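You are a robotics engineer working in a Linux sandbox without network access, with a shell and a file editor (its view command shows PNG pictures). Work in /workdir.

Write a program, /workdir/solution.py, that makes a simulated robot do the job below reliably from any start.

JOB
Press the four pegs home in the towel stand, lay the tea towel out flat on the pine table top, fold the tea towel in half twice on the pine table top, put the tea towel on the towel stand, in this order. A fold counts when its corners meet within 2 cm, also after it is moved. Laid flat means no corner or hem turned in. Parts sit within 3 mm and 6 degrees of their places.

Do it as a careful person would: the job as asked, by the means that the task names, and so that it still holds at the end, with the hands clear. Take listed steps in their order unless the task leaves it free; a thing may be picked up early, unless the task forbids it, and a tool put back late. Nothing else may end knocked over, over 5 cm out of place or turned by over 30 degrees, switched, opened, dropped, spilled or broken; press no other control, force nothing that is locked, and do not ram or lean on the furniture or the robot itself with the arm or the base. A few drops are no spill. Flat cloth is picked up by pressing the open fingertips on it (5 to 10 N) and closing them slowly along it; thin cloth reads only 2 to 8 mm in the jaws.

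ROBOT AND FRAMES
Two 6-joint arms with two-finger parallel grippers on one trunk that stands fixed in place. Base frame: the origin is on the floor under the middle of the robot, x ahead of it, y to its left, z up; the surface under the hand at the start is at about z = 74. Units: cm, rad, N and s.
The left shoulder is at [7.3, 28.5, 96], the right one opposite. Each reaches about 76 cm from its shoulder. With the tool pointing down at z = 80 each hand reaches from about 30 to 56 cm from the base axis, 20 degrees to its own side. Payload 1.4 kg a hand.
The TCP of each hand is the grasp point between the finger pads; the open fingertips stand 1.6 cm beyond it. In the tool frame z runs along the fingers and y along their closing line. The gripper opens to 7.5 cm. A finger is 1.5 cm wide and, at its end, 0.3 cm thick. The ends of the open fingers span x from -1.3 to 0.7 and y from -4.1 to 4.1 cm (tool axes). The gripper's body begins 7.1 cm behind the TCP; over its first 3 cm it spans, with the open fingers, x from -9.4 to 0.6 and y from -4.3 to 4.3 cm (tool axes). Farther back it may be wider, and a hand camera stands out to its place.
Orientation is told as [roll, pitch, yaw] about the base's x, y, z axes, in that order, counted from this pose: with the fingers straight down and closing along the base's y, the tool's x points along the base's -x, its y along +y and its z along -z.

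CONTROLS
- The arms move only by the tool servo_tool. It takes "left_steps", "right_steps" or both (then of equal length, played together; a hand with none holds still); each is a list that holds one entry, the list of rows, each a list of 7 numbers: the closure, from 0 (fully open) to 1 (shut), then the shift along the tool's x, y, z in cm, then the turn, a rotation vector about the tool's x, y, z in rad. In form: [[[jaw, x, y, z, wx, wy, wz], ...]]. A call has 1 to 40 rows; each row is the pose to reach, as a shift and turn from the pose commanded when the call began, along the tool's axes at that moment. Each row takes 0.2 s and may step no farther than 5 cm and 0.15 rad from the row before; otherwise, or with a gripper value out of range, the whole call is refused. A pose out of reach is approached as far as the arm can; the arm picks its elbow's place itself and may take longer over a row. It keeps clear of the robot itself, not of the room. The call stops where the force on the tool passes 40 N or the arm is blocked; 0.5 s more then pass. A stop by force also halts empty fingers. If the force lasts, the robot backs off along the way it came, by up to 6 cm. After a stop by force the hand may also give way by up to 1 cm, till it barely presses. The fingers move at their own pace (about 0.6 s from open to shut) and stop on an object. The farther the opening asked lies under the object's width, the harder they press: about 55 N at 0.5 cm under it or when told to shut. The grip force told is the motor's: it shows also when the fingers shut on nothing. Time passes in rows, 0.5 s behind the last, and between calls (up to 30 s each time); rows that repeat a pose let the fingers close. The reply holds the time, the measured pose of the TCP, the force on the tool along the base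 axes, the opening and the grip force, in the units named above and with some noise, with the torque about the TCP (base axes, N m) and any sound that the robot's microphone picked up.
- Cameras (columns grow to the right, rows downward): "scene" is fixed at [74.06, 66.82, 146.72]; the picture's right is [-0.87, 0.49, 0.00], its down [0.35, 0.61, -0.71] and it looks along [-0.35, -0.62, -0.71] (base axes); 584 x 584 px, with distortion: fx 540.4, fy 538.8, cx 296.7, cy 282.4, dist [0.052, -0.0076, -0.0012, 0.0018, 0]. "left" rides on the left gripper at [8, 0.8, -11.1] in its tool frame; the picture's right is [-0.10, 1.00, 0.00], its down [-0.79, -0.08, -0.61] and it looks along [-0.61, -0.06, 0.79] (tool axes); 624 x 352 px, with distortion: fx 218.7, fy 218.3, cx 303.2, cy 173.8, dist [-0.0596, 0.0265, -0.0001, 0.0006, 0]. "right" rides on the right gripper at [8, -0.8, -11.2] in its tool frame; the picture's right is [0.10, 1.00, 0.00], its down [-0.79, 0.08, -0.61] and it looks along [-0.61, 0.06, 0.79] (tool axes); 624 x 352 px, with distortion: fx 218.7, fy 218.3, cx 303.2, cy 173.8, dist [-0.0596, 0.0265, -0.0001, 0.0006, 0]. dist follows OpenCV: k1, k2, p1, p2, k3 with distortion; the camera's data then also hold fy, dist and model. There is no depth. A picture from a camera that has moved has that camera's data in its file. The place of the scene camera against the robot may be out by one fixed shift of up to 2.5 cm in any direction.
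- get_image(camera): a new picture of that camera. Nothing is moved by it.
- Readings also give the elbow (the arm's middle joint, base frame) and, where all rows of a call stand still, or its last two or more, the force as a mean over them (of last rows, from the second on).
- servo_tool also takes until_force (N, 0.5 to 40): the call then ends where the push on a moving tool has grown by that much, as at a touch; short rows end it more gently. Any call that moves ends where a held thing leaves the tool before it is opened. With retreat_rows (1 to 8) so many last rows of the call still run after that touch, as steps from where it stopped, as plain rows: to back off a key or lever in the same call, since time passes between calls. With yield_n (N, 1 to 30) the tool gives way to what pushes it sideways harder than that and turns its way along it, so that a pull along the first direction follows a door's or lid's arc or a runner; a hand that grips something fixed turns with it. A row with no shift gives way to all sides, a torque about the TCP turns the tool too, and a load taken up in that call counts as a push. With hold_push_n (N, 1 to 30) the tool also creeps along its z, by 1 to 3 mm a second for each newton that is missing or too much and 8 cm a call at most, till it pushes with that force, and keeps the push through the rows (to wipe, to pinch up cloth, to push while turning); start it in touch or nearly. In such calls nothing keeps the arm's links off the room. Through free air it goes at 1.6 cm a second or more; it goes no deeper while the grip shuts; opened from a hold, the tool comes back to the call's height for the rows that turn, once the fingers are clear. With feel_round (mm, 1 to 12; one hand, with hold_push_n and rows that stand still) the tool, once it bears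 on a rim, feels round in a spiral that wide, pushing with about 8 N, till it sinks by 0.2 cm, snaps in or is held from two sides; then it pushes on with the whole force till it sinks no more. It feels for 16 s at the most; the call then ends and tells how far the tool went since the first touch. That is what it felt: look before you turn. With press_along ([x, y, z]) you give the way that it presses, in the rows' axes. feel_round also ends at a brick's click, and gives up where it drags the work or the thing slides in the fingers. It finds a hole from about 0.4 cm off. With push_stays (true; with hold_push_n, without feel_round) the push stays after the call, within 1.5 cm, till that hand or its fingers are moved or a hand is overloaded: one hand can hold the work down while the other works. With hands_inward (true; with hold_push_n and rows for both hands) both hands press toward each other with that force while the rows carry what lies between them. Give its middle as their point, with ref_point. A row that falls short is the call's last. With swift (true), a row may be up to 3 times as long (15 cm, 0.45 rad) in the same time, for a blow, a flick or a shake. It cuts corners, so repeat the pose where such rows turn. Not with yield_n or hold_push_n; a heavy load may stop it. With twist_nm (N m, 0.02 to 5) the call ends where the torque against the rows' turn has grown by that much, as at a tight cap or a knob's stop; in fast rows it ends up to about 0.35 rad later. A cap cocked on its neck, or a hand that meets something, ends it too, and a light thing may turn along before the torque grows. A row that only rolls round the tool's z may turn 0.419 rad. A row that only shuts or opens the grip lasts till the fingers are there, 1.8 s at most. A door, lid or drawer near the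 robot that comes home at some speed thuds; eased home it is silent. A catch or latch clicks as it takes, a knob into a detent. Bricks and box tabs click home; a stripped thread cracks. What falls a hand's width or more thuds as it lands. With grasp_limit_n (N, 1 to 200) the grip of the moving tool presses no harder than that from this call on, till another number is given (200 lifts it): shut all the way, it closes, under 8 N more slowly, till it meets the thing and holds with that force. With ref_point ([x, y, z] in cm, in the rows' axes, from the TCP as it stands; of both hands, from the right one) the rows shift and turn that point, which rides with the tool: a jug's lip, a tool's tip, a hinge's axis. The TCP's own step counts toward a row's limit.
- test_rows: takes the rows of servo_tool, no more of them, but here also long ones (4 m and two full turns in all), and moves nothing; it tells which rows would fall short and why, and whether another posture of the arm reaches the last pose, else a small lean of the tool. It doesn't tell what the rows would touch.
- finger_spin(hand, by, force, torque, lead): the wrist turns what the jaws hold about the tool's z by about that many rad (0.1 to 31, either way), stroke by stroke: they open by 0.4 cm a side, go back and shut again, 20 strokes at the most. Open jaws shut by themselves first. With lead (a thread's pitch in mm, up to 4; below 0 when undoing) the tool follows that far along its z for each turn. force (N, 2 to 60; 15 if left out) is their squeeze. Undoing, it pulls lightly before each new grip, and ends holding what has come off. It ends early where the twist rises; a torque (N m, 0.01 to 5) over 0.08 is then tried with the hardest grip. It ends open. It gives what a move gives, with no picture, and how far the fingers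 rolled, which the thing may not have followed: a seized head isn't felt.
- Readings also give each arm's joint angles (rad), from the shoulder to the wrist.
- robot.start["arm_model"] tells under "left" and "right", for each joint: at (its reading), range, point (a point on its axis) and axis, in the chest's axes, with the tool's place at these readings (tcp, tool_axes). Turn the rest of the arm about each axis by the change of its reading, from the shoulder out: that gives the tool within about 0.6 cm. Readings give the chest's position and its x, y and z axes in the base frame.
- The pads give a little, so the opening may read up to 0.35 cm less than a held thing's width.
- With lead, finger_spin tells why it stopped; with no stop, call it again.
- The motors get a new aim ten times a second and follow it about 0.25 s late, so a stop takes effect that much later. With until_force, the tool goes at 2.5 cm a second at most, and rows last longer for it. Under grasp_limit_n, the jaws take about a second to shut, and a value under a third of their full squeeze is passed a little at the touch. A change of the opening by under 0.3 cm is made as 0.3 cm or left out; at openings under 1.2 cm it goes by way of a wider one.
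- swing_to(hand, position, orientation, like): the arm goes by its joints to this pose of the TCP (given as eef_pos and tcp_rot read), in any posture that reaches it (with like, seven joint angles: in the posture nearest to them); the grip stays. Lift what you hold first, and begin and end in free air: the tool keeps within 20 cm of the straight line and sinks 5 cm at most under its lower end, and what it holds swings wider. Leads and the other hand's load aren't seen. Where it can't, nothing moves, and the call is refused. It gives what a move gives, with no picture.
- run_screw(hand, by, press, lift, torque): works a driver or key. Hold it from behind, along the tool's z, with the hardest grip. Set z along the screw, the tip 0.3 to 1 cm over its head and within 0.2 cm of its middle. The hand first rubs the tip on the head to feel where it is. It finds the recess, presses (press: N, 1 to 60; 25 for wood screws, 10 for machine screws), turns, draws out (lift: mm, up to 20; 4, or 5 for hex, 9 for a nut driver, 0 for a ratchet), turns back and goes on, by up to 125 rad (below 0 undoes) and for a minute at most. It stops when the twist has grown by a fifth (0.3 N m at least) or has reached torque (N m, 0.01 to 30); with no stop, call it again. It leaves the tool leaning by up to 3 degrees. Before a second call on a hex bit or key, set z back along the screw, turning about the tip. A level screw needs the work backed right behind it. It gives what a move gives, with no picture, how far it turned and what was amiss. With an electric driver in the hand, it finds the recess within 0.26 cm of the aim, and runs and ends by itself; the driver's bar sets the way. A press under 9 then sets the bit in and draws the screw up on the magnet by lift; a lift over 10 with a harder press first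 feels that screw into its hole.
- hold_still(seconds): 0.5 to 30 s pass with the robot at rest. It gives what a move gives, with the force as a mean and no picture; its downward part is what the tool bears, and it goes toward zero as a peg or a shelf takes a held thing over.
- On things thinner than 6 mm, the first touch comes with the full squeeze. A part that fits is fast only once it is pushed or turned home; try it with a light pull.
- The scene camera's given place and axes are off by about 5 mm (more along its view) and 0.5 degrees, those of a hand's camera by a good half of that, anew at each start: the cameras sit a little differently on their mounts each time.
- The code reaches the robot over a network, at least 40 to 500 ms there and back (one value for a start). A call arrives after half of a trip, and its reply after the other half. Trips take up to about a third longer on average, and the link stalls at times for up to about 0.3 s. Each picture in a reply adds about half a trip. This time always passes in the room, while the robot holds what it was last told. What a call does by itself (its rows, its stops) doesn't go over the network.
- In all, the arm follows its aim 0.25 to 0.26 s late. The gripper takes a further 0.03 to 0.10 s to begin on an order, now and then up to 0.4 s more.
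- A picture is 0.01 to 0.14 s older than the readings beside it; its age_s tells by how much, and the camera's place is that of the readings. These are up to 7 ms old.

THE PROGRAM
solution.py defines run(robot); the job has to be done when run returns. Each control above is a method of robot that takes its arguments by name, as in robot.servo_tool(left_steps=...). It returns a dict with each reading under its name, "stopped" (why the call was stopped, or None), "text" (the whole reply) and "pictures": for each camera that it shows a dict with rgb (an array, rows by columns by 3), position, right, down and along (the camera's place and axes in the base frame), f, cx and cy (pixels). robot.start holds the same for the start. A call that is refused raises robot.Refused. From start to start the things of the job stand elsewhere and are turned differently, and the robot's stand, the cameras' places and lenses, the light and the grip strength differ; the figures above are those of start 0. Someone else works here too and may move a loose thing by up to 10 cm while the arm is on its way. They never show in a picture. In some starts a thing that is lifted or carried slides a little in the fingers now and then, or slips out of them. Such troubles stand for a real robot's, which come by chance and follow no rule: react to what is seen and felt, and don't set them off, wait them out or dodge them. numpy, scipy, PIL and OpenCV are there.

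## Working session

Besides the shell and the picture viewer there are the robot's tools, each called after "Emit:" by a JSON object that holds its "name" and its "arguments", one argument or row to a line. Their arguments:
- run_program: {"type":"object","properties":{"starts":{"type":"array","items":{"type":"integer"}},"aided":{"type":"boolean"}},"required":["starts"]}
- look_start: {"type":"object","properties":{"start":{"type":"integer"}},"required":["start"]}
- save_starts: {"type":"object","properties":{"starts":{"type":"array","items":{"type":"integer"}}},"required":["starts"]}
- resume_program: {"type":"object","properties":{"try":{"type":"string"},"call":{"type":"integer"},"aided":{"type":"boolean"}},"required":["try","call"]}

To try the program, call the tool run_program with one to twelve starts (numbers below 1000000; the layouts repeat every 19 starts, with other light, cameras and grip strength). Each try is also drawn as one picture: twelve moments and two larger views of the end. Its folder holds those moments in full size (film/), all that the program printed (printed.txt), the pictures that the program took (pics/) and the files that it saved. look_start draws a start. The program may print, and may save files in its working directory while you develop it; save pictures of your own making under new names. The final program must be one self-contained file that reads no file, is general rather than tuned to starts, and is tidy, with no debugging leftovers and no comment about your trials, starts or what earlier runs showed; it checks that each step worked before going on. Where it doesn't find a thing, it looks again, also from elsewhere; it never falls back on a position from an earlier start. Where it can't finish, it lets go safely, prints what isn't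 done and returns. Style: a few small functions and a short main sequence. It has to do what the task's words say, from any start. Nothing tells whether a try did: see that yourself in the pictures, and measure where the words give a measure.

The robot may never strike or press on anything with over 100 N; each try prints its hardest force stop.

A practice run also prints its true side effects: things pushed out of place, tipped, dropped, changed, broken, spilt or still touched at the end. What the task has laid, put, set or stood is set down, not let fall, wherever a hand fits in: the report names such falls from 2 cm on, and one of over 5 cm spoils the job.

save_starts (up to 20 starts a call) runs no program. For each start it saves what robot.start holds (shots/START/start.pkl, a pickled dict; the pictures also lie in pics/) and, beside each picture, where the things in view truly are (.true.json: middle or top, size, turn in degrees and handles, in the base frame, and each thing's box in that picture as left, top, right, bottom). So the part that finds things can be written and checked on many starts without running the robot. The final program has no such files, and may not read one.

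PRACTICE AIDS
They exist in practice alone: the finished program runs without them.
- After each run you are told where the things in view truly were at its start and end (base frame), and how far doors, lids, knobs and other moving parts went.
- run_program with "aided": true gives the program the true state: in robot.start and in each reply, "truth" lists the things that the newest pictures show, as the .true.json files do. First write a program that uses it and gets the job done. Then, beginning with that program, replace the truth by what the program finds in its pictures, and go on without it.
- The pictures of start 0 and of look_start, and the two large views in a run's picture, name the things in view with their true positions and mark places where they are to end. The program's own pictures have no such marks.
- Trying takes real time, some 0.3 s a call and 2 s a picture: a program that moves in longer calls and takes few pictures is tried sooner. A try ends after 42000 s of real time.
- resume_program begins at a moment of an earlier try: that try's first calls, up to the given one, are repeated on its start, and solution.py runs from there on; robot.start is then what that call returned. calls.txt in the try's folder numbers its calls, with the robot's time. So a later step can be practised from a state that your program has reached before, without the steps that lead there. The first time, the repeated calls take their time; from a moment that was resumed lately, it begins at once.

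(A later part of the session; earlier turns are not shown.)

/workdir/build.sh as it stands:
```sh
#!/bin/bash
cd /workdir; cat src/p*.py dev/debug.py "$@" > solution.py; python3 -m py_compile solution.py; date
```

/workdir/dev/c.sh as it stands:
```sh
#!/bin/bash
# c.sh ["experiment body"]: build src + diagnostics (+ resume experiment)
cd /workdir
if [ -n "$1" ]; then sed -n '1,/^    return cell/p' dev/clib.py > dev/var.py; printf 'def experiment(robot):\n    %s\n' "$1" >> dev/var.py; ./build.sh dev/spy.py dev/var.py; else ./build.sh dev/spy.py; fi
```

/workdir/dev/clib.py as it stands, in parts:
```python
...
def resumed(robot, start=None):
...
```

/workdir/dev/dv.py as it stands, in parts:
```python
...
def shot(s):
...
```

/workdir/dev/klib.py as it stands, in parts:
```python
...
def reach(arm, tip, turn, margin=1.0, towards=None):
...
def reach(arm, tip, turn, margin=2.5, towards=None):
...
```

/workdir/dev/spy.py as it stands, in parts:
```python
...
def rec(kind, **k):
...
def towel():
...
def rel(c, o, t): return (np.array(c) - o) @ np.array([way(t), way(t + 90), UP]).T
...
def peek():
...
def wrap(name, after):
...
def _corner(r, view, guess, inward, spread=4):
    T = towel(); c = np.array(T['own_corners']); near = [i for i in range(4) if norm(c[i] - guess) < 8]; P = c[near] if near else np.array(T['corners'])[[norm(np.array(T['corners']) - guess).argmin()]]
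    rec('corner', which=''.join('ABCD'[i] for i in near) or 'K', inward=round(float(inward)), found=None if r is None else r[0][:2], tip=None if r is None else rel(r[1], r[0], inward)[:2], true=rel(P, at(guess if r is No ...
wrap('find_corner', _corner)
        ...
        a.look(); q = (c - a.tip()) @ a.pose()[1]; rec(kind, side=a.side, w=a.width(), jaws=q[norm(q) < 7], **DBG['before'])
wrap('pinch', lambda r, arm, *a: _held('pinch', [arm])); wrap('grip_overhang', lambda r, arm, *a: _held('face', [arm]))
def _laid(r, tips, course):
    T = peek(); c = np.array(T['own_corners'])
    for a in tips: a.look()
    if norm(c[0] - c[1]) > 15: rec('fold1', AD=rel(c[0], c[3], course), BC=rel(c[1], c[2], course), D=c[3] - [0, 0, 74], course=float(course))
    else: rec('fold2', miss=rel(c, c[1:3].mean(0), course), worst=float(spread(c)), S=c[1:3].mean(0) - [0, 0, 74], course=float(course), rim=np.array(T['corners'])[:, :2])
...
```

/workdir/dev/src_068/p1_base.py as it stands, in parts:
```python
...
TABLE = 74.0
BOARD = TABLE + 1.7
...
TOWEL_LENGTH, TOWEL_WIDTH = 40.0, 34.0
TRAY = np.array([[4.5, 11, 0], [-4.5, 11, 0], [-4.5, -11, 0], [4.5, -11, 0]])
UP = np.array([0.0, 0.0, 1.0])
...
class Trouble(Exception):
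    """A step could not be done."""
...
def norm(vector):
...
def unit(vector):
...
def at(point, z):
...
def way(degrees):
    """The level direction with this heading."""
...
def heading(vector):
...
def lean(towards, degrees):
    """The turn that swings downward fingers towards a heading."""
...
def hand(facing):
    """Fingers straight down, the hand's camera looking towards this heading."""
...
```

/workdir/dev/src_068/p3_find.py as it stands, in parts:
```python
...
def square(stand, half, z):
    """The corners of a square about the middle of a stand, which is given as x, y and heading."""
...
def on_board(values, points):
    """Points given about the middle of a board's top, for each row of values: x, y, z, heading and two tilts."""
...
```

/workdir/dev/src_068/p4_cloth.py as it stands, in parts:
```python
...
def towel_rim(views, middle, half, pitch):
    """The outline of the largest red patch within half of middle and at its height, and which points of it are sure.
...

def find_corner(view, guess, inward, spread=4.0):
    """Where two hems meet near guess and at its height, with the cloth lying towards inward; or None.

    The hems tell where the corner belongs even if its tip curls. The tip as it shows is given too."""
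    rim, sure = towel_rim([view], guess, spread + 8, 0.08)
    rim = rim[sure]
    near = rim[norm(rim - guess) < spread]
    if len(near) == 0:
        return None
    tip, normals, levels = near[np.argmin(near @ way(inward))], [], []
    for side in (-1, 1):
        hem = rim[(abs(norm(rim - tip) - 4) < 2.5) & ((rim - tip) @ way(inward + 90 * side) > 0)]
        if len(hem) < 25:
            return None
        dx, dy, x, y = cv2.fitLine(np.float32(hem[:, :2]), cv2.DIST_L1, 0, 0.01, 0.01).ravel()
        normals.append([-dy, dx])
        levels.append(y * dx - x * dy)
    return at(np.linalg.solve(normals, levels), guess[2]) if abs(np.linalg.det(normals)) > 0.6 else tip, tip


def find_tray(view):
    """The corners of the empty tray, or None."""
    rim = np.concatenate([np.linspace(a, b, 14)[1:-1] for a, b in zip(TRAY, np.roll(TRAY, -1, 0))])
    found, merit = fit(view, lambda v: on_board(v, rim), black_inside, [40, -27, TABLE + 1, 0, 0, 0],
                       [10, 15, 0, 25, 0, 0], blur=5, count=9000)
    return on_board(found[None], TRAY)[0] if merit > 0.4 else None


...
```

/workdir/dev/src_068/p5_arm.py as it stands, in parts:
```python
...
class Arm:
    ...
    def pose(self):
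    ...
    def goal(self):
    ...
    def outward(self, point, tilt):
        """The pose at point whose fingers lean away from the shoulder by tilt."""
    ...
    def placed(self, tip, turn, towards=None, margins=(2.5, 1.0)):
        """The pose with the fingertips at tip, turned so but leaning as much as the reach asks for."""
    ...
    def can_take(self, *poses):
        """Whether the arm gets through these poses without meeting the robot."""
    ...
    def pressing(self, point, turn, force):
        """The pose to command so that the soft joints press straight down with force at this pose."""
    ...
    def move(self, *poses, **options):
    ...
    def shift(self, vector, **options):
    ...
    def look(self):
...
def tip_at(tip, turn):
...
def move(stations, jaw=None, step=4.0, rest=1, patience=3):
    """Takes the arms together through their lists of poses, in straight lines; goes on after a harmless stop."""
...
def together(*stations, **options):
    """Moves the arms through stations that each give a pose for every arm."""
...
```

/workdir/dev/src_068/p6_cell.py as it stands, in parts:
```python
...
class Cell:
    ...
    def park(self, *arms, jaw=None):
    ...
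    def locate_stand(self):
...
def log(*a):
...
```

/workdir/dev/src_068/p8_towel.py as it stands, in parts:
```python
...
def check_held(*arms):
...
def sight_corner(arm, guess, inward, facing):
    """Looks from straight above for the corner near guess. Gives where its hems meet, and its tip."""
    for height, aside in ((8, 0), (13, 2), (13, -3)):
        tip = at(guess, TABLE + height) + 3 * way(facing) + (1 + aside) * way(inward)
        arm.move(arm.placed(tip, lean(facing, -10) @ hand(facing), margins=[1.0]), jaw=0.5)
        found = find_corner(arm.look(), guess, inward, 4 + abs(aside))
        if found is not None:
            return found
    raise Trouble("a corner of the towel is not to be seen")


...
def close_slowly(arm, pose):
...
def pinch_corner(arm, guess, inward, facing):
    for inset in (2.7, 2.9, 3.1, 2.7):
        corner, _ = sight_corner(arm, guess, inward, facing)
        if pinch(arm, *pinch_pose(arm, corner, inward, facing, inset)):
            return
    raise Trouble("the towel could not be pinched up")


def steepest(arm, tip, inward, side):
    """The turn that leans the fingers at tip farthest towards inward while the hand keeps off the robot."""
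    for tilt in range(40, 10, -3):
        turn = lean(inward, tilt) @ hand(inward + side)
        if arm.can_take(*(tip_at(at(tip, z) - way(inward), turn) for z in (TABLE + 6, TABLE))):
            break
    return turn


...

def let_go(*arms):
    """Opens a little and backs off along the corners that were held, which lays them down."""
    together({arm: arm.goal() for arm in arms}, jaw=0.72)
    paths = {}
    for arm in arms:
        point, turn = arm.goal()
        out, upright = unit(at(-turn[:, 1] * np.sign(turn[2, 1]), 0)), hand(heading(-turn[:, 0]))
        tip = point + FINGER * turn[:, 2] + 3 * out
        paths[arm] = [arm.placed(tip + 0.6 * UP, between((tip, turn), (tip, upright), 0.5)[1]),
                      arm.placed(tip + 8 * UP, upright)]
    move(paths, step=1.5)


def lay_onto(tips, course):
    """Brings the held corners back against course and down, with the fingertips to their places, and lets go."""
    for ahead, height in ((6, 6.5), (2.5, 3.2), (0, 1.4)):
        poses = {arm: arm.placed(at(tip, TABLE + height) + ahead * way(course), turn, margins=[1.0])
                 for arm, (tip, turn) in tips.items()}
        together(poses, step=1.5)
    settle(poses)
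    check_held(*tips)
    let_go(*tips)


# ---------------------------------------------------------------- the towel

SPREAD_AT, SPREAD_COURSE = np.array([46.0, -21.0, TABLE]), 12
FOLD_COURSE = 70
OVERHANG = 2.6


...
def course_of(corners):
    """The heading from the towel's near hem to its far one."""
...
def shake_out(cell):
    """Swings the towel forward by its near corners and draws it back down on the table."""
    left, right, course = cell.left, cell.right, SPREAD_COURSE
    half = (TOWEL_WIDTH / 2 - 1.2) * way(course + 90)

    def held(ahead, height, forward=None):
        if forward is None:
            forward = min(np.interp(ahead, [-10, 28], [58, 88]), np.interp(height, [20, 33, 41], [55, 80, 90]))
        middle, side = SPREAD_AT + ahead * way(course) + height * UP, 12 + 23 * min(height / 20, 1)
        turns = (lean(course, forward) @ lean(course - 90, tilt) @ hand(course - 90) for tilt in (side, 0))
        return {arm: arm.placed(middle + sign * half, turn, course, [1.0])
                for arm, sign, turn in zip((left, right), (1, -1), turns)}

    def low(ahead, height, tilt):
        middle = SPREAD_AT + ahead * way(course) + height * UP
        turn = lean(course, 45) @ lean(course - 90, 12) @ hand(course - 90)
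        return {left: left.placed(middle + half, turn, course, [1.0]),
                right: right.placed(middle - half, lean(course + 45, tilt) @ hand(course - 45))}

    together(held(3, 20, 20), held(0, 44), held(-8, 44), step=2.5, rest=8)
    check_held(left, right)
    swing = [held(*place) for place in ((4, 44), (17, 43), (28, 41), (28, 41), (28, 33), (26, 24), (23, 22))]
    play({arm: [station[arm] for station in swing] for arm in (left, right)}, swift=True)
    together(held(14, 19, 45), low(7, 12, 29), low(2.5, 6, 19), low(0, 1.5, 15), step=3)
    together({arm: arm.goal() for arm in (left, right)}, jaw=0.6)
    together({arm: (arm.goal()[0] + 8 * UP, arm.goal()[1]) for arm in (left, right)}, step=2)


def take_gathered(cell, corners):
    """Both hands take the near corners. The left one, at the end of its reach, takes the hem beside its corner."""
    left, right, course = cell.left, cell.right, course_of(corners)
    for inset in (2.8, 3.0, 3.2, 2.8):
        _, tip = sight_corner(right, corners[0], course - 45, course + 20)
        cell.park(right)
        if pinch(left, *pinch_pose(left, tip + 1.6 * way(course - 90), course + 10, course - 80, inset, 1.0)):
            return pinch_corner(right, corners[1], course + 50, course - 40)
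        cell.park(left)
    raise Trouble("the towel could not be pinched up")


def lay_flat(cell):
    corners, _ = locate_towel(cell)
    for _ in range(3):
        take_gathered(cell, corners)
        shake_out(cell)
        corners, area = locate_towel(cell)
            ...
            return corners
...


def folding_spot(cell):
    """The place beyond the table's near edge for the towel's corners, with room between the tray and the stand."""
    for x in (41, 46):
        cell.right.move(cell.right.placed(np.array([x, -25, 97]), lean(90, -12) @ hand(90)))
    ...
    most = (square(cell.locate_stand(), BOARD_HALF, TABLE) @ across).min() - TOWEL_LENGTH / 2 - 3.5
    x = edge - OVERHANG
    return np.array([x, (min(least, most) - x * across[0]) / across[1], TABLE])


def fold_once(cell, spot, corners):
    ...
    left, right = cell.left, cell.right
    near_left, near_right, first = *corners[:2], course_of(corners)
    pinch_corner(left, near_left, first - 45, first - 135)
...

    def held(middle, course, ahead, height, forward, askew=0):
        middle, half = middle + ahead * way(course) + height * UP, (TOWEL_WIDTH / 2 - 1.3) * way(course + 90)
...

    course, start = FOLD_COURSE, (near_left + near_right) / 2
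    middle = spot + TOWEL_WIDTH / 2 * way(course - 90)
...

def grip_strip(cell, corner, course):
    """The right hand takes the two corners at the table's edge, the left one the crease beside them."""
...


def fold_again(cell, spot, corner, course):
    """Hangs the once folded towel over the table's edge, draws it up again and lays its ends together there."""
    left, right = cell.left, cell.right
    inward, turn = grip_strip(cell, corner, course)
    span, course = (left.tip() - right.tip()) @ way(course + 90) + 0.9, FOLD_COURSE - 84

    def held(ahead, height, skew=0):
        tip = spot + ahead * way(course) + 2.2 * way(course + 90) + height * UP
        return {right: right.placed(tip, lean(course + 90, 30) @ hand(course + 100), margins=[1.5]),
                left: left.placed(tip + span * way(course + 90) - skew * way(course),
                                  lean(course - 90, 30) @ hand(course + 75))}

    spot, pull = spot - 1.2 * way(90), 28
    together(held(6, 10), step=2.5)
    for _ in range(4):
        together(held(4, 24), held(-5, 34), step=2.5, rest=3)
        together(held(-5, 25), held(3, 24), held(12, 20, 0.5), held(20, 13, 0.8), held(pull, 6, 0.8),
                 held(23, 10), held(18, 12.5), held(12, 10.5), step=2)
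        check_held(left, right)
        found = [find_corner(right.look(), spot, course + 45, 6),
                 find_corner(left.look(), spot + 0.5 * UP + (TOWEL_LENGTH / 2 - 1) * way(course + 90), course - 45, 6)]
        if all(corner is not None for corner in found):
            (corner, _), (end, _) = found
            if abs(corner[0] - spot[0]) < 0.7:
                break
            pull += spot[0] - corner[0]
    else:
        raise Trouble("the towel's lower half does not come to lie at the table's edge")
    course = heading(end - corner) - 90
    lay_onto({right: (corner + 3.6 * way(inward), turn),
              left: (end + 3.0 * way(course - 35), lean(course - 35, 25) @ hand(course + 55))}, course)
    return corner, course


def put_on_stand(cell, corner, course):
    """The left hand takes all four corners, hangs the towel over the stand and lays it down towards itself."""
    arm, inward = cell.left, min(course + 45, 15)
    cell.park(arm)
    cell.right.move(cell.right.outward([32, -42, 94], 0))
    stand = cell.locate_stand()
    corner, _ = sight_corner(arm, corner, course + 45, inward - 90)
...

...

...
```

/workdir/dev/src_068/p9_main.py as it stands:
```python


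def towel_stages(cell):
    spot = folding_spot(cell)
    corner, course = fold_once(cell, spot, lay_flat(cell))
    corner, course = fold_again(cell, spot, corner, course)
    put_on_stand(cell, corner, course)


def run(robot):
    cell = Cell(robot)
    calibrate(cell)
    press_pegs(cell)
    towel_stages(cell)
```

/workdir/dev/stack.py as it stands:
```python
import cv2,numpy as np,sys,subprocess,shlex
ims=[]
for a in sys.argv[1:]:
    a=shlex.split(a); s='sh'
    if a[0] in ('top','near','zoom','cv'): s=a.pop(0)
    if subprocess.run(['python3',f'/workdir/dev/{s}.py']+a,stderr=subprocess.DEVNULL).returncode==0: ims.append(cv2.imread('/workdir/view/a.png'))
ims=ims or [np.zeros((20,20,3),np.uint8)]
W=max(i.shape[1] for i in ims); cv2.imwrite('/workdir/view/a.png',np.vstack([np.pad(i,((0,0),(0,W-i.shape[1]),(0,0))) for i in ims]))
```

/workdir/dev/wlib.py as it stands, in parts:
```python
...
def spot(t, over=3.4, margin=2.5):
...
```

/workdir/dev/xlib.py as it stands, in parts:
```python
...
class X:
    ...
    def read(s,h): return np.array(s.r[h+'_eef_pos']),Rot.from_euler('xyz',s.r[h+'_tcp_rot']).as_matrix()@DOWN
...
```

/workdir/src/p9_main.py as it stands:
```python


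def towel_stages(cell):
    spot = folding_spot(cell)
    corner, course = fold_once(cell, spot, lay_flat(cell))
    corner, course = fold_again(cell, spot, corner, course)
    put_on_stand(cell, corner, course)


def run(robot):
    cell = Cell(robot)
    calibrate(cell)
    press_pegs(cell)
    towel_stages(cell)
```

```bash
cd /workdir && python3 - <<'E'
s=open('src/p8_towel.py').read()
def cut(s,a,b,new):
    i=s.index(a); j=s.index(b,i) if b else len(s); return s[:i]+new+s[j:]
s=cut(s,"def steepest(","def let_go(",'''def slide(arm, start, end, facing, jaw):
    """Presses the fingertips on the cloth at start and draws all that lies under them to end."""
    point, turn = arm.placed(start, hand(facing))
    arm.move((point + 8 * UP, turn), (point + 1.4 * UP, turn), jaw=jaw, step=2.5)
    arm.move(arm.pressing(point, turn, 5), arm.pressing(point + end - start, turn, 5), step=0.8, rest=2)
    arm.move((point + end - start + 6 * UP, turn), step=2)


def steepest(arm, tip, inward, side):
    """The turn that leans the fingers at tip farthest towards inward while the hand keeps off the robot."""
    for tilt in range(40, 10, -3):
        turn = lean(inward, tilt) @ hand(inward + side)
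        if arm.can_take(*(tip_at(at(tip, z) - 1.8 * way(inward), turn) for z in (TABLE + 6, TABLE))):
            break
    return turn


def settle(poses):
    """Takes up most of what the soft joints leave of the way to these poses."""
    together({arm: (point - 0.8 * (arm.pose()[0] - point), turn) for arm, (point, turn) in poses.items()})


def grip_at_edge(arm, edge, corner, course, inward, side):
    """Slides a corner out over the table's edge and takes all its layers by their faces.

    Gives the hand's turn and the way from the corner to the fingertips."""
    for attempt in range(4):
        _, corner = sight_corner(arm, corner, course + 45, inward + side)
        miss = (edge - OVERHANG - corner[0]) * way(0)
        if abs(miss[0]) < 0.4 or attempt == 3:
            break
        start = at(corner, TABLE + 0.5) + 8 * way(course + 45)
        slide(arm, start, start + miss + 0.2 * unit(miss), inward + side, 0.5)
        corner = corner + miss
    tip = at(corner, TABLE + 0.2) + (edge + 0.2 - corner[0]) / way(inward)[0] * way(inward)
    turn = steepest(arm, tip, inward, side)
    arm.move(*(tip_at(tip - way(inward) + h * UP, turn) for h in (6, 0.3)), tip_at(tip, turn), jaw=0.05, step=1.5)
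    settle({arm: tip_at(tip, turn)})
    depth = at(arm.tip() - corner, 0)
    close_slowly(arm, arm.goal())
    arm.move(tip_at(at(tip, TABLE + 1.2), turn))
    check_held(arm)
    return turn, depth


''')
s=cut(s,"def lay_onto(","# ---------------------------------------------------------------- the towel",'''def lay_onto(holds, course):
    """Brings the held corners back against course, lays them on those below and lets go.

    For each arm, holds gives the corner below, the heading into it, the way from it to the fingertips, and the turn."""
    def poses(ahead, height):
        return {arm: arm.placed(at(corners[arm] + flop, TABLE + height) + ahead * way(course), turn, margins=[1.0])
                for arm, (_, _, flop, turn) in holds.items()}

    corners = {arm: hold[0] for arm, hold in holds.items()}
    together(poses(6, 6.5), step=1.5)
    for arm, (corner, inward, _, _) in holds.items():
        corners[arm] = (find_corner(arm.look(), corner, inward, 2.5) or [corner])[-1]
    together(poses(2.5, 3.2), poses(0, 1.4), step=1.5)
    settle(poses(0, 1.4))
    check_held(*holds)
    let_go(*holds)
    return corners


''')
s=s.replace("OVERHANG = 2.6","OVERHANG = 2.6\nWITHIN_REACH = np.array([43.0, -6.5, TABLE])")
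s=cut(s,"    def low(ahead, height, tilt):","    together(held(3, 20, 20)",'''    def low(ahead, height, tilt):
        middle = SPREAD_AT + ahead * way(course) + height * UP
        return {arm: arm.placed(middle + sign * half, lean(course - sign * 45, tilt) @ hand(course - 90 - sign * 45))
                for arm, sign in ((left, 1), (right, -1))}

''')
s=cut(s,"def take_gathered(","def lay_flat(",'''def take_near_corners(cell, corners):
    """Pinches up the two near corners. The right hand first draws the left one to where the left hand reaches it."""
    left, right, course, corner = cell.left, cell.right, course_of(corners), corners[0]
    for _ in range(2):
        if norm((corner - left.root)[:2]) > 54:
            corner, _ = sight_corner(right, corner, course - 45, course + 20)
            inset = 2.6 * way(course - 45) + 0.1 * UP
            slide(right, corner + inset, WITHIN_REACH + inset, course + 45, 1.0)
            _, corner = sight_corner(right, WITHIN_REACH, course - 50, course + 20)
            cell.park(right)
    pinch_corner(left, corner, course - 45, course - 135)
    left.shift(1.5 * way(course - 45))
    pinch_corner(right, corners[1], course + 45, course - 45)


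''')
s=s.replace("take_gathered(cell, corners)","take_near_corners(cell, corners)")
s=cut(s,"def folding_spot(","    for x in (41, 46):",'''def folding_spot(cell):
    """The place on the table's near edge for the towel's corners, with room between the tray and the stand."""
''')
s=s.replace("""    x = edge - OVERHANG
    return np.array([x, (min(least, most) - x * across[0]) / across[1], TABLE])""","""    return np.array([edge, (min(least, most) - edge * across[0]) / across[1], TABLE])""")
s=cut(s,"    near_left, near_right, first = *corners[:2]","    def held(middle, course",'''    first, start = course_of(corners), corners[:2].mean(0)
    take_near_corners(cell, corners)

''')
s=cut(s,"    course, start = FOLD_COURSE, (near_left","def grip_strip(",'''    course, spot = FOLD_COURSE, spot - 0.5 * way(FOLD_COURSE - 90)
    middle = spot + TOWEL_WIDTH / 2 * way(course - 90)
    together(held(start, first, 4, 20, 20), held((start + middle) / 2, (first + course) / 2, -2, 42, 45), step=2.5)
    for _ in range(4):
        together(held(middle, course, 3, 36, 40), held(middle, course, -5, 42, 40), step=2.5, rest=3)
        together(*(held(middle, course, *place) for place in (
            (-5, 40.3, 40), (5, 36.5, 40), (12.5, 30.5, 40), (19, 24, 40), (23.5, 18, 35), (13, 13, 5, 14))), step=2)
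        check_held(left, right)
        found = [find_corner(left.look(), spot, course - 45, 6),
                 find_corner(right.look(), spot + TOWEL_WIDTH * way(course - 90), course + 45, 6)]
        if None not in found:
            (_, near), (_, far) = found
            if -2 < spot[0] - near[0] < 1.3 and abs(spot[1] - near[1]) < 2.5 and norm(far - near) > TOWEL_WIDTH - 1.5:
                break
            middle = middle + 0.8 * (spot - near)
    else:
        raise Trouble("the towel's lower half does not come to lie straight")
    course = heading(far - near) + 90
    corners = lay_onto({
        left: (near, course - 45, 1.3 * way(course - 45), steepest(left, near + way(0), course - 45, -95)),
        right: (far, course + 45, 1.3 * way(course + 45), lean(course + 45, 40) @ hand(course - 45))}, course)
    return corners[left], course - 90


''')
s=cut(s,"def grip_strip(",None,'''def fold_again(cell, spot, corner, course):
    """Hangs the once folded towel over the table's edge, draws it up again and lays its ends together there."""
    left, right, inward = cell.left, cell.right, min(course + 45, 22)
    cell.park(left)
    turn, depth = grip_at_edge(right, spot[0], corner, course, inward, 90)
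    end = at(right.tip() - depth, TABLE + 0.6) + (TOWEL_LENGTH / 2 - 0.6) * way(course + 90)
    pinch_corner(left, end, course - 35, course + 55)
    span, course = (left.tip() - right.tip()) @ way(course + 90) + 0.9, FOLD_COURSE - 84

    def held(ahead, height, skew=0):
        tip = spot + ahead * way(course) + 1.0 * way(course + 90) + height * UP
        return {right: right.placed(tip, lean(course + 90, 30) @ hand(course + 100), margins=[1.5]),
                left: left.placed(tip + span * way(course + 90) - skew * way(course),
                                  lean(course - 90, 30) @ hand(course + 75))}

    together(held(3, 10), held(1, 24), held(-7.5, 34), step=2.5, rest=3)
    together(held(-7.5, 25), held(0.5, 24), held(9.5, 20, 0.5), held(17.5, 13, 0.8), step=2)
    pull = 29.5
    for _ in range(4):
        together(held(pull - 4, 7, 0.8), held(pull, 5, 0.8), held(pull - 5, 9.5), held(pull - 10, 12), held(pull - 17, 10.5),
                 step=2)
        check_held(left, right)
        found = [find_corner(right.look(), spot, course + 45, 6),
                 find_corner(left.look(), spot + 0.5 * UP + (TOWEL_LENGTH / 2 - 1) * way(course + 90), course - 45, 6)]
        if None not in found:
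            (_, corner), (end, _) = found
            if corner[0] > spot[0] - 1:
                break
            pull += spot[0] + 0.5 - corner[0]
            together(held(pull - 10, 12, 0.8), step=2)
    else:
        raise Trouble("the towel's lower half does not come to lie on the table")
    course = heading(end - corner) - 90
    corners = lay_onto({
        right: (corner, course + 45, depth + 0.3 * way(inward), turn),
        left: (end, course - 45, 2.5 * way(course - 35), lean(course - 35, 25) @ hand(course + 55))}, course)
    return corners[right], course


def put_on_stand(cell, spot, corner, course):
    """The left hand takes all four corners, hangs the towel over the stand and lays it down towards itself."""
    arm, inward = cell.left, min(course + 45, 15)
    cell.park(arm)
    cell.right.move(cell.right.outward([32, -42, 94], 0))
    stand = cell.locate_stand()
    grip_at_edge(arm, spot[0], corner, course, inward, -90)

    def held(place, ahead, height, forward):
        course = place[2]
        return arm.placed(at(place, BOARD + height) + ahead * way(course), lean(course, forward) @ hand(course - 90))

    start = at(arm.tip(), inward)
    arm.move(held(start, 2, 3, 35), held(start, 6, 10, 20), held(start, 12, 30, 20), step=2.5)
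    arm.move(held(stand, 14, 33, 30), held(stand, 15, 27, 30), step=2.5, rest=4)
    check_held(arm)
    arm.move(*(held(stand, *place) for place in (
        (14, 24, 30), (9, 21, 25), (3, 15, 20), (-3, 8, 25), (-6.5, 3.5, 35), (-8, 1.2, 42))), step=2)
    let_go(arm)
    cell.park(arm)
''')
open('src/p8_towel.py','w').write(s)
s=open('src/p9_main.py').read().replace("put_on_stand(cell, corner","put_on_stand(cell, spot, corner"); open('src/p9_main.py','w').write(s)
s=open('dev/spy.py').read()
s=s.replace("wrap('grip_overhang',","wrap('grip_at_edge',").replace("def _laid(r, tips, course):","def _laid(r, tips, course):")
s+='''_let = let_go
def let_go(*arms):
    for a in arms:
        a.look(); T = towel() or peek(); c = np.array(T['own_corners']); R = a.pose()[1]; t = heading(R[:, 2]); near = [i for i in range(4) if norm(c[i] - a.tip()) < 6]
        rec('release', side=a.side, which=''.join('ABCD'[i] for i in near), jaws=((c - a.tip()) @ R)[near], at=rel(c[near], at(a.tip(), 74), t), h=float(a.tip()[2] - 74), lag=rel(a.pose()[0], a.goal()[0], t), t=round(float(t)), lean=round(float(np.degrees(np.arccos(-R[2, 2])))))
    _let(*arms)
_slide = slide
def slide(arm, start, end, *a):
    c0 = np.array((towel() or peek())['own_corners']); _slide(arm, start, end, *a); arm.look(); c = np.array((towel() or peek())['own_corners'])
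    rec('slide', asked=(end - start)[:2], went=c - c0)
'''
open('dev/spy.py','w').write(s)
E
dev/c.sh "cell = resumed(robot, 0); towel_stages(cell)"
```

```text
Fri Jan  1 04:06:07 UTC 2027
```

Emit:
{"name": "resume_program", "arguments": {
  "try": "019_start0",
  "call": 180,
  "aided": true
}}

```text
start 0: the program ran to its end; ended at 278 s after 18 calls; force stops 0; side effects: none; picture: runs/069_start0/film.png
truly, at the start (base frame, cm): towel stand middle [47.8, 27.0, 74.8], turned -93.0 degrees; pine peg middle [35.9, -19.9, 77.4], turned -88.0 degrees; pine peg middle [36.2, -25.0, 77.4], turned -88.0 degrees; pine peg middle [36.4, -30.2, 77.4], turned -88.0 degrees; pine peg middle [36.6, -35.4, 77.4], turned -88.0 degrees; tea towel middle [58.4, -30.1, 75.2], its own corners [[44.1, -16.2, 74.1], [46.0, -40.5, 74.1], [71.2, -42.8, 74.1], [70.9, -19.5, 74.1]], 48% lying open; pine table top top [69.5, 40.0, 74.0], turned -90.0 degrees; towel stand top [47.8, 27.0, 75.7], turned -93.0 degrees; peg tray middle [36.3, -27.6, 74.6], turned -88.0 degrees
truly, at the end (base frame, cm): towel stand middle [47.9, 27.0, 74.8], turned -94.0 degrees; pine peg middle [59.3, 14.1, 77.5], turned -38.0 degrees; pine peg middle [34.9, 15.6, 77.5], turned -42.0 degrees; pine peg middle [60.8, 38.5, 77.5], turned 0.0 degrees; pine peg middle [36.4, 40.0, 77.5], turned 28.0 degrees; tea towel middle [57.3, -27.8, 75.0], its own corners [[43.1, -7.5, 74.3], [41.2, -39.4, 74.1], [71.2, -42.8, 74.1], [72.0, -19.7, 74.1]], 62% lying open; pine table top top [69.5, 40.0, 74.0], turned -90.0 degrees; towel stand top [47.9, 27.0, 75.7], turned -94.0 degrees; peg tray middle [36.3, -27.7, 74.6], turned -88.0 degrees
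<run_path>.Trouble: a corner of the towel is out of reach
real s 44
```

```bash
cd /workdir && d=$(ls -d runs/* | tail -1); python3 dev/dj.py 069 all 4; cat $d/log.txt | cut -c1-200 | grep -v '^    ' | tail -12
```

```text
0 corner n4 c9 which A inward -51 found [43.9 -16.4] tip [-0.1 0.3] true [[-0.0 0.2 0.1]]
0 slide n5 c13 asked [-0.9 9.8] went [[-1.0 8.7 0.2] [-4.8 1.1 0.0] [0.0 0.0 0.0] [1.1 -0.2 0.0]]
0 corner n6 c15 which A inward -56 found [43.0 -7.2] tip [0.5 0.3] true [[0.3 -0.1 0.3]]
0 corner n7 c18 which A inward -51 found [42.7 -8.1] tip [0.2 0.3] true [[-0.1 0.7 0.3]]
 277.2 c18 p7 Traceback (most recent call last):
  File "solution.py", line 1194, in run
  File "solution.py", line 1292, in experiment
  File "solution.py", line 1147, in towel_stages
  File "solution.py", line 1023, in lay_flat
  File "solution.py", line 1015, in take_near_corners
  File "solution.py", line 862, in pinch_corner
  File "solution.py", line 841, in pinch_pose
<run_path>.Trouble: a corner of the towel is out of reach
```

```bash
cd /workdir && cat > dev/t24.py <<'E'
exec(open('/workdir/dev/dv.py').read())
for s in range(19):
    d,t=shot(s); S=[x for x in t if x['name']=='towel stand' and 'centre' in x][0]; R=[x for x in t if x['name']=='peg tray'][0]; T=[x for x in t if x['name']=='tea towel'][0]
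    q=square([*S['centre'][:2],S['yaw']],14,74); tr=on_board(np.array([[*R['centre'],R['yaw']+90,0,0]]),TRAY)[0]
    print(s,'stand gap',round(((q-SPREAD_AT)@way(102)).min()-17,1),'tray x',tr[:,0].max().round(1),'y',tr[:,1].min().round(1),tr[:,1].max().round(1),'A',T['own_corners'][0][:2],'corr',round((q@way(70)).min()-(tr@way(70)).max(),1), 'y0',round(((tr@way(70)).max()+4-29.5*way(70)[0])/way(70)[1],1))
E
python3 dev/t24.py
```

```text
0 stand gap 12.4 tray x 41.2 y -38.8 -16.4 A [44.1, -16.2] corr 25.9 y0 -8.2
1 stand gap 16.3 tray x 42.4 y -42.9 -20.3 A [44.1, -16.2] corr 40.5 y0 -12.0
2 stand gap 28.3 tray x 42.1 y -38.8 -16.0 A [44.1, -16.2] corr 38.4 y0 -8.0
3 stand gap 19.0 tray x 40.8 y -42.2 -20.0 A [44.1, -16.1] corr 34.7 y0 -11.8
4 stand gap 6.3 tray x 42.3 y -40.0 -17.4 A [44.1, -16.2] corr 27.6 y0 -9.1
5 stand gap 20.2 tray x 42.9 y -42.5 -20.1 A [44.1, -16.2] corr 34.0 y0 -11.4
6 stand gap 18.1 tray x 40.6 y -38.4 -16.2 A [44.1, -16.2] corr 33.7 y0 -8.1
7 stand gap 28.1 tray x 42.3 y -42.6 -20.0 A [44.1, -16.2] corr 40.6 y0 -11.7
8 stand gap 16.9 tray x 42.0 y -39.0 -16.8 A [44.1, -16.2] corr 27.6 y0 -8.2
9 stand gap 20.1 tray x 42.6 y -43.0 -20.8 A [44.1, -16.2] corr 38.5 y0 -11.9
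10 stand gap 16.6 tray x 42.3 y -38.6 -16.2 A [44.1, -16.2] corr 26.9 y0 -7.7
11 stand gap 20.8 tray x 41.6 y -40.1 -17.5 A [44.1, -16.2] corr 39.4 y0 -9.5
12 stand gap 20.6 tray x 41.7 y -43.1 -20.7 A [44.1, -16.2] corr 36.0 y0 -12.4
13 stand gap 9.3 tray x 41.7 y -38.8 -16.4 A [44.1, -16.2] corr 29.9 y0 -8.1
14 stand gap 10.5 tray x 41.3 y -42.5 -20.3 A [44.1, -16.2] corr 34.2 y0 -11.9
15 stand gap 23.8 tray x 41.6 y -38.0 -15.8 A [44.1, -16.2] corr 41.7 y0 -7.3
16 stand gap 26.4 tray x 41.1 y -42.6 -20.4 A [44.1, -16.2] corr 40.0 y0 -12.1
17 stand gap 21.4 tray x 41.8 y -42.3 -20.1 A [44.1, -16.2] corr 34.2 y0 -11.5
18 stand gap 21.5 tray x 42.4 y -39.8 -17.6 A [44.1, -16.2] corr 33.7 y0 -8.8
```

```bash
cd /workdir && python3 - <<'E'
s=open('src/p8_towel.py').read()
def cut(s,a,b,new):
    i=s.index(a); j=s.index(b,i) if b else len(s); return s[:i]+new+s[j:]
s=cut(s,"def take_near_corners(","def lay_flat(",'''def take_near_corners(cell, corners):
    """Pinches up the two near corners. The left hand first draws its corner closer if that is at the end of its reach."""
    left, right, course, corner = cell.left, cell.right, course_of(corners), corners[0]
    pinch_corner(right, corners[1], course + 45, course - 45)
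    right.shift(1.5 * way(course + 45))
    for _ in range(3):
        if norm((corner - left.root)[:2]) < 50:
            break
        _, corner = sight_corner(left, corner, course - 45, course - 45)
        point, turn = right.goal()
        slack = TOWEL_WIDTH - 4 - norm(right.tip() - WITHIN_REACH)
        right.move((point + max(-slack, 0) * unit(at(WITHIN_REACH - point, 0)), turn), step=2)
        inset = 2.6 * way(course - 45) + 0.1 * UP
        slide(left, corner + inset, WITHIN_REACH + inset, course - 45, 1.0)
        _, corner = sight_corner(left, WITHIN_REACH, course - 50, course - 135)
    pinch_corner(left, corner, course - 45, course - 135)


''')
s=s.replace("WITHIN_REACH = np.array([43.0, -6.5, TABLE])","WITHIN_REACH = np.array([41.0, -2.5, TABLE])").replace("np.array([46.0, -21.0, TABLE]), 12","np.array([46.0, -18.5, TABLE]), 12")
open('src/p8_towel.py','w').write(s)
E
dev/c.sh "cell = resumed(robot, 0); towel_stages(cell)"
```

```text
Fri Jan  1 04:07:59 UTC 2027
```

Emit:
{"name": "resume_program", "arguments": {
  "try": "019_start0",
  "call": 180,
  "aided": true
}}

```text
start 0: the program ran to its end; ended at 340 s after 62 calls; force stops 0; side effects: tea towel is still touched; picture: runs/070_start0/film.png
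truly, at the start (base frame, cm): towel stand middle [47.8, 27.0, 74.8], turned -93.0 degrees; pine peg middle [35.9, -19.9, 77.4], turned -88.0 degrees; pine peg middle [36.2, -25.0, 77.4], turned -88.0 degrees; pine peg middle [36.4, -30.2, 77.4], turned -88.0 degrees; pine peg middle [36.6, -35.4, 77.4], turned -88.0 degrees; tea towel middle [58.4, -30.1, 75.2], its own corners [[44.1, -16.2, 74.1], [46.0, -40.5, 74.1], [71.2, -42.8, 74.1], [70.9, -19.5, 74.1]], 48% lying open; pine table top top [69.5, 40.0, 74.0], turned -90.0 degrees; towel stand top [47.8, 27.0, 75.7], turned -93.0 degrees; peg tray middle [36.3, -27.6, 74.6], turned -88.0 degrees
truly, at the end (base frame, cm): towel stand middle [47.9, 27.0, 74.8], turned -94.0 degrees; pine peg middle [59.3, 14.1, 77.5], turned -38.0 degrees; pine peg middle [34.9, 15.6, 77.5], turned -42.0 degrees; pine peg middle [60.8, 38.5, 77.5], turned 0.0 degrees; pine peg middle [36.4, 40.0, 77.5], turned 28.0 degrees; tea towel middle [55.3, -22.0, 74.6], its own corners [[38.0, -0.9, 74.1], [46.2, -32.0, 76.5], [69.3, -42.1, 74.1], [73.4, -17.3, 74.1]], 76% lying open; pine table top top [69.5, 40.0, 74.0], turned -90.0 degrees; towel stand top [47.9, 27.0, 75.7], turned -94.0 degrees; peg tray middle [36.3, -27.7, 74.6], turned -88.0 degrees
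<run_path>.Trouble: the towel could not be pinched up
real s 275
```

```bash
cd /workdir && d=$(ls -d runs/* | tail -1); python3 dev/dj.py 070 all 4; cat $d/log.txt | cut -c1-200 | grep -v '^    ' | tail -12
```

```text
0 corner n4 c9 which B inward 39 found [45.6 -40.6] tip [0.3 0.0] true [[0.4 -0.1 0.1]]
0 pinch n7 c16 side right w 0.13 jaws [[-0.4 -0.1 -0.8]] at [[0.2 -0.1 0.2]] roll 2.4 tilt 1 open 3.4
0 corner n8 c19 which A inward -51 found [44.2 -18.6] tip [-0.7 0.6] true [[-2.0 1.5 0.1]]
0 slide n9 c24 asked [-3.2 15.1] went [[-3.9 14.7 0.0] [-1.8 7.6 -0.5] [-0.8 0.4 0.0] [2.9 -0.1 0.0]]
0 corner n10 c26 which A inward -56 found [39.6 -0.7] tip [1.1 -0.1] true [[0.9 0.1 0.1]]
0 corner n11 c28 which A inward -51 found [39.7 -0.8] tip [1.1 -0.2] true [[0.8 -0.0 0.1]]
0 pinch n14 c35 side left w 0.0 jaws [[0.1 -0.4 1.3]] at [[-0.5 0.2 -0.3]] roll 2.3 tilt 0 open 3.5
0 corner n15 c37 which A inward -51 found [39.3 -0.4] tip [1.0 -0.0] true [[0.9 0.1 0.1]]
0 pinch n18 c44 side left w 0.0 jaws [[-0.0 -0.4 1.3]] at [[-0.4 0.2 -0.2]] roll 2.2 tilt 0 open 3.8
0 corner n19 c46 which A inward -51 found [38.7 -0.2] tip [1.2 -0.1] true [[1.1 0.2 0.1]]
0 pinch n22 c53 side left w 0.0 jaws [[-0.2 -0.2 1.4]] at [[-0.4 0.3 -0.2]] roll 2.3 tilt 0 open 3.8
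0 corner n23 c55 which A inward -51 found [38.0 -0.2] tip [1.3 0.1] true [[1.0 0.4 0.1]]
0 pinch n26 c62 side left w 0.0 jaws [[-0.4 -0.3 1.7]] at [[-0.7 0.6 -0.2]] roll 2.3 tilt 0 open 3.5
 339.2 c62 p26 Traceback (most recent call last):
  File "solution.py", line 1197, in run
  File "solution.py", line 1295, in experiment
  File "solution.py", line 1150, in towel_stages
  File "solution.py", line 1026, in lay_flat
  File "solution.py", line 1020, in take_near_corners
  File "solution.py", line 864, in pinch_corner
<run_path>.Trouble: the towel could not be pinched up
```

```bash
cd /workdir && python3 dev/stack.py "cv 070 8,10,11,15,23 200 7" "070 12,14,16,18,26 200 hand" "070 13 400 table"
```

```text
(no output)
```

View /workdir/view/a.png

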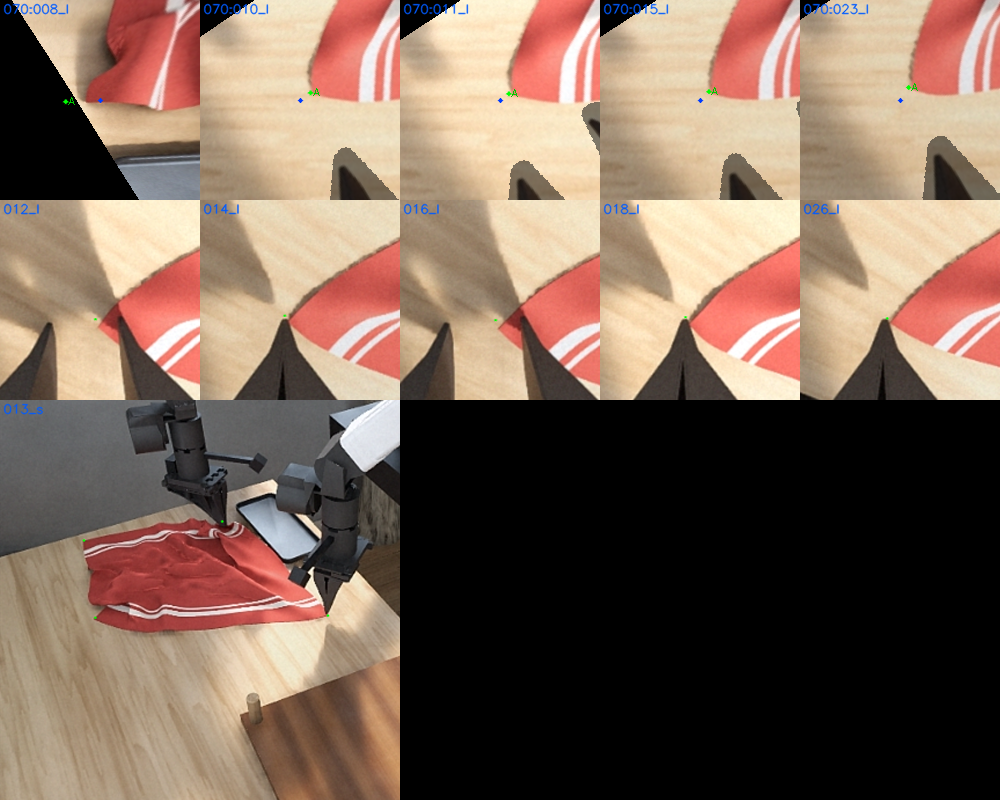

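```bash
cd /workdir && python3 - <<'E'
def cut(s,a,b,new):
    i=s.index(a); j=s.index(b,i) if b else len(s); return s[:i]+new+s[j:]
s=open('src/p4_cloth.py').read()
s=cut(s,"def find_corner(","def find_tray(",'''def find_corner(view, guess, inward, spread=4.0):
    """The tip of a corner within spread of guess and at its height, with the cloth lying towards inward; or None."""
    rim, sure = towel_rim([view], guess, spread + 8, 0.08)
    depths = np.where(norm(rim - guess) < spread + 0.5, rim @ way(inward), np.inf)
    if not np.isfinite(depths).any():
        return None
    close = norm(rim - rim[depths.argmin()]) < 1
    tip = rim[close & (depths < depths.min() + 0.2)].mean(0)
    return tip if sure[close].all() and norm(tip - guess) < spread else None


''')
open('src/p4_cloth.py','w').write(s)
s=open('src/p8_towel.py').read()
s=s.replace('''near guess. Gives where its hems meet, and its tip."""''','''near guess. Gives its tip."""''').replace("corner, _ = sight_corner","corner = sight_corner").replace("_, corner = sight_corner","corner = sight_corner")
s=s.replace("""        corners[arm] = (find_corner(arm.look(), corner, inward, 2.5) or [corner])[-1]
""","""        found = find_corner(arm.look(), corner, inward, 2.5)
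        corners[arm] = corner if found is None else found
""")
s=s.replace("""        found = [find_corner(left.look(), spot, course - 45, 6),
                 find_corner(right.look(), spot + TOWEL_WIDTH * way(course - 90), course + 45, 6)]
        if None not in found:
            (_, near), (_, far) = found
""","""        near = find_corner(left.look(), spot, course - 45, 6)
        far = find_corner(right.look(), spot + TOWEL_WIDTH * way(course - 90), course + 45, 6)
        if near is not None and far is not None:
""")
s=s.replace("""        found = [find_corner(right.look(), spot, course + 45, 6),
                 find_corner(left.look(), spot + 0.5 * UP + (TOWEL_LENGTH / 2 - 1) * way(course + 90), course - 45, 6)]
        if None not in found:
            (_, corner), (end, _) = found
""","""        corner = find_corner(right.look(), spot, course + 45, 6)
        end = find_corner(left.look(), spot + 0.5 * UP + (TOWEL_LENGTH / 2 - 1) * way(course + 90), course - 45, 6)
        if corner is not None and end is not None:
""")
s=s.replace("for inset in (2.7, 2.9, 3.1, 2.7):","for inset in (2.6, 2.9, 3.2, 2.6):").replace("(end, course - 45, 2.5 * way(course - 35)","(end, course - 45, 2.0 * way(course - 35)").replace("1.3 * way(course - 45), steepest","1.5 * way(course - 45), steepest").replace("1.3 * way(course + 45), lean","1.5 * way(course + 45), lean")
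s=cut(s,"    right.shift(1.5 * way(course + 45))\n","    pinch_corner(left, corner, course - 45",'''    start, corner = corner, corner if norm((corner - left.root)[:2]) < 50 else WITHIN_REACH
    hem = at(corner - right.tip(), 0)
    right.shift(max(norm(hem) - TOWEL_WIDTH + 5, 0) * unit(hem), step=2)
    if corner is WITHIN_REACH:
        inset = 2.8 * way(course - 45) + 0.1 * UP
        slide(left, start + inset, corner + inset, course - 45, 1.0)
''')
s=s.replace("WITHIN_REACH = np.array([41.0, -2.5, TABLE])","WITHIN_REACH = np.array([41.0, -3.0, TABLE])")
open('src/p8_towel.py','w').write(s)
s=open('dev/spy.py').read()
s=s.replace("found=None if r is None else r[0][:2], tip=None if r is None else rel(r[1], r[0], inward)[:2], true=rel(P, at(guess if r is None else r[0], 74), inward))","found=None if r is None else r[:2], true=rel(P, at(guess if r is None else r, 74), inward))")
open('dev/spy.py','w').write(s)
E
dev/c.sh "cell = resumed(robot, 0); towel_stages(cell)"
```

```text
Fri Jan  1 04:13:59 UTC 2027
```

Emit:
{"name": "resume_program", "arguments": {
  "try": "019_start0",
  "call": 180,
  "aided": true
}}

```text
start 0: the program ran to its end; ended at 403 s after 77 calls; force stops 0; side effects: tea towel is still touched; picture: runs/071_start0/film.png
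truly, at the start (base frame, cm): towel stand middle [47.8, 27.0, 74.8], turned -93.0 degrees; pine peg middle [35.9, -19.9, 77.4], turned -88.0 degrees; pine peg middle [36.2, -25.0, 77.4], turned -88.0 degrees; pine peg middle [36.4, -30.2, 77.4], turned -88.0 degrees; pine peg middle [36.6, -35.4, 77.4], turned -88.0 degrees; tea towel middle [58.4, -30.1, 75.2], its own corners [[44.1, -16.2, 74.1], [46.0, -40.5, 74.1], [71.2, -42.8, 74.1], [70.9, -19.5, 74.1]], 48% lying open; pine table top top [69.5, 40.0, 74.0], turned -90.0 degrees; towel stand top [47.8, 27.0, 75.7], turned -93.0 degrees; peg tray middle [36.3, -27.6, 74.6], turned -88.0 degrees
truly, at the end (base frame, cm): towel stand middle [47.9, 27.0, 74.8], turned -94.0 degrees; pine peg middle [59.3, 14.1, 77.5], turned -38.0 degrees; pine peg middle [34.9, 15.6, 77.5], turned -42.0 degrees; pine peg middle [60.8, 38.5, 77.5], turned 0.0 degrees; pine peg middle [36.4, 40.0, 77.5], turned 28.0 degrees; tea towel middle [51.3, -3.3, 76.8], its own corners [[35.1, 2.4, 87.5], [62.5, -8.4, 87.0], [66.0, -18.5, 74.4], [32.8, -11.1, 74.1]], 53% lying open; pine table top top [69.5, 40.0, 74.0], turned -90.0 degrees; towel stand top [47.9, 27.0, 75.7], turned -94.0 degrees; peg tray middle [36.3, -27.7, 74.6], turned -88.0 degrees
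<run_path>.Trouble: the towel's lower half does not come to lie straight
real s 468
```

```bash
cd /workdir && d=$(ls -d runs/* | tail -1); python3 dev/dj.py 071 all 4; cat $d/log.txt | cut -c1-200 | grep -v '^    ' | tail -12
```

```text
0 corner n4 c9 which B inward 39 found [45.9 -40.5] true [[0.1 -0.1 0.1]]
0 pinch n7 c16 side right w 0.13 jaws [[-0.4 0.1 -0.8]] at [[0.2 -0.4 0.2]] roll 2.6 tilt 1 open 3.4
0 slide n8 c21 asked [-3.4 13.6] went [[-4.3 12.7 0.2] [-1.2 7.8 0.3] [0.1 0.0 0.0] [2.7 0.0 0.0]]
0 corner n9 c23 which A inward -51 found [39.9 -3.8] true [[-0.3 0.1 0.3]]
0 pinch n12 c30 side left w 0.15 jaws [[0.3 -0.5 0.0]] at [[-0.5 -1.0 -0.2]] roll 2.6 tilt 1 open 3.4
0 flat n15 c41 ok True seen [31.9 39.7 34.0 39.5] area 0.96 open 1.0 top 1.3 sides [33.1 40.0 34.0 39.1] z [1.3 0.3 0.1 0.1]
0 corner n16 c43 which B inward 57 found [48.6 -34.5] true [[0.1 0.1 0.3]]
0 pinch n19 c50 side right w 0.15 jaws [[-0.1 -0.1 -1.2]] at [[0.0 -0.6 0.3]] roll 2.8 tilt 1 open 3.4
0 corner n20 c53 which A inward -33 found [41.2 -3.0] true [[-0.2 0.5 0.6]]
0 pinch n23 c60 side left w 0.18 jaws [[0.4 -0.4 -0.1]] at [[-0.6 -1.0 -0.2]] roll 2.4 tilt 0 open 3.4
0 corner n24 c64 which D inward 25 found [33.5 -11.9] true [[0.2 0.6 0.1]]
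0 corner n25 c65 which C inward 115 found None true [[0.4 -6.7 0.4]]
0 corner n26 c68 which D inward 25 found [33.4 -12.0] true [[0.3 0.6 0.1]]
0 corner n27 c69 which C inward 115 found None true [[0.3 -6.4 0.4]]
0 corner n28 c72 which D inward 25 found [33.2 -12.1] true [[0.2 0.7 0.1]]
0 corner n29 c73 which C inward 115 found None true [[0.1 -6.0 0.4]]
0 corner n30 c76 which D inward 25 found [32.9 -11.8] true [[0.2 0.7 0.1]]
0 corner n31 c77 which C inward 115 found None true [[0.1 -5.7 0.4]]
 402.0 c77 p31 Traceback (most recent call last):
  File "solution.py", line 1182, in run
  File "solution.py", line 1280, in experiment
  File "solution.py", line 1135, in towel_stages
  File "solution.py", line 1065, in fold_once
<run_path>.Trouble: the towel's lower half does not come to lie straight
```

```bash
cd /workdir && ls runs/071_start0/film; tail -18 runs/071_start0/calls.txt | cut -c1-120; python3 - <<'E'
import cv2,numpy as np,glob
F=sorted(glob.glob('/workdir/runs/071_start0/film/*'))[-5:-1]
cv2.imwrite('/workdir/view/a.png',np.hstack([cv2.resize(cv2.imread(f),(330,330)) for f in F]))
E
```

```text
00_245s.png
01_247s.png
02_257s.png
03_268s.png
04_284s.png
05_301s.png
06_319s.png
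07_328s.png
08_339s.png
09_353s.png
10_396s.png
11_403s.png
240 353.2 s get_image
241 358.1 s servo_tool
242 361.6 s servo_tool
243 368.1 s servo_tool
244 368.3 s get_image
245 368.6 s get_image
246 372.9 s servo_tool
247 379.4 s servo_tool
248 379.6 s get_image
249 380.0 s get_image
250 384.3 s servo_tool
251 390.7 s servo_tool
252 390.9 s get_image
253 391.2 s get_image
254 395.6 s servo_tool
255 402.0 s servo_tool
256 402.2 s get_image
257 402.5 s get_image
```

View /workdir/view/a.png

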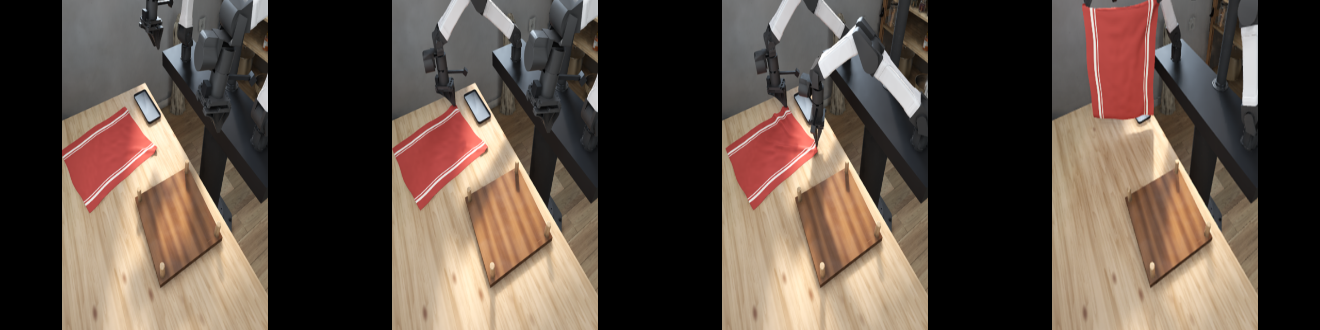

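```bash
cd /workdir && cat > dev/e1.py <<'E'
def watch(cell, n, tag):
    L = []
    for _ in range(n):
        c = np.array(peek()['own_corners']); q = rel(c, at(c[:2].mean(0), 74), 70); L.append(np.r_[q[2], q[3]].round(1).tolist())
    log(tag, 'A', q[0], 'B', q[1], 'tips', rel(cell.left.tip(), at(c[:2].mean(0), 74), 70), rel(cell.right.tip(), at(c[:2].mean(0), 74), 70)); [log('   C,D', l) for l in L]
def experiment(robot):
    cell = resumed(robot, 0); watch(cell, 7, 'hang'); robot.hold_still(seconds=3); watch(cell, 2, 'later')
    together({a: (a.goal()[0] + 3 * UP, a.goal()[1]) for a in (cell.left, cell.right)}); watch(cell, 5, 'higher')
E
sed -n '1,/^    return cell/p' dev/clib.py > dev/var0.py; ./build.sh dev/spy.py dev/var0.py dev/e1.py
```

```text
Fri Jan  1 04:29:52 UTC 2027
```

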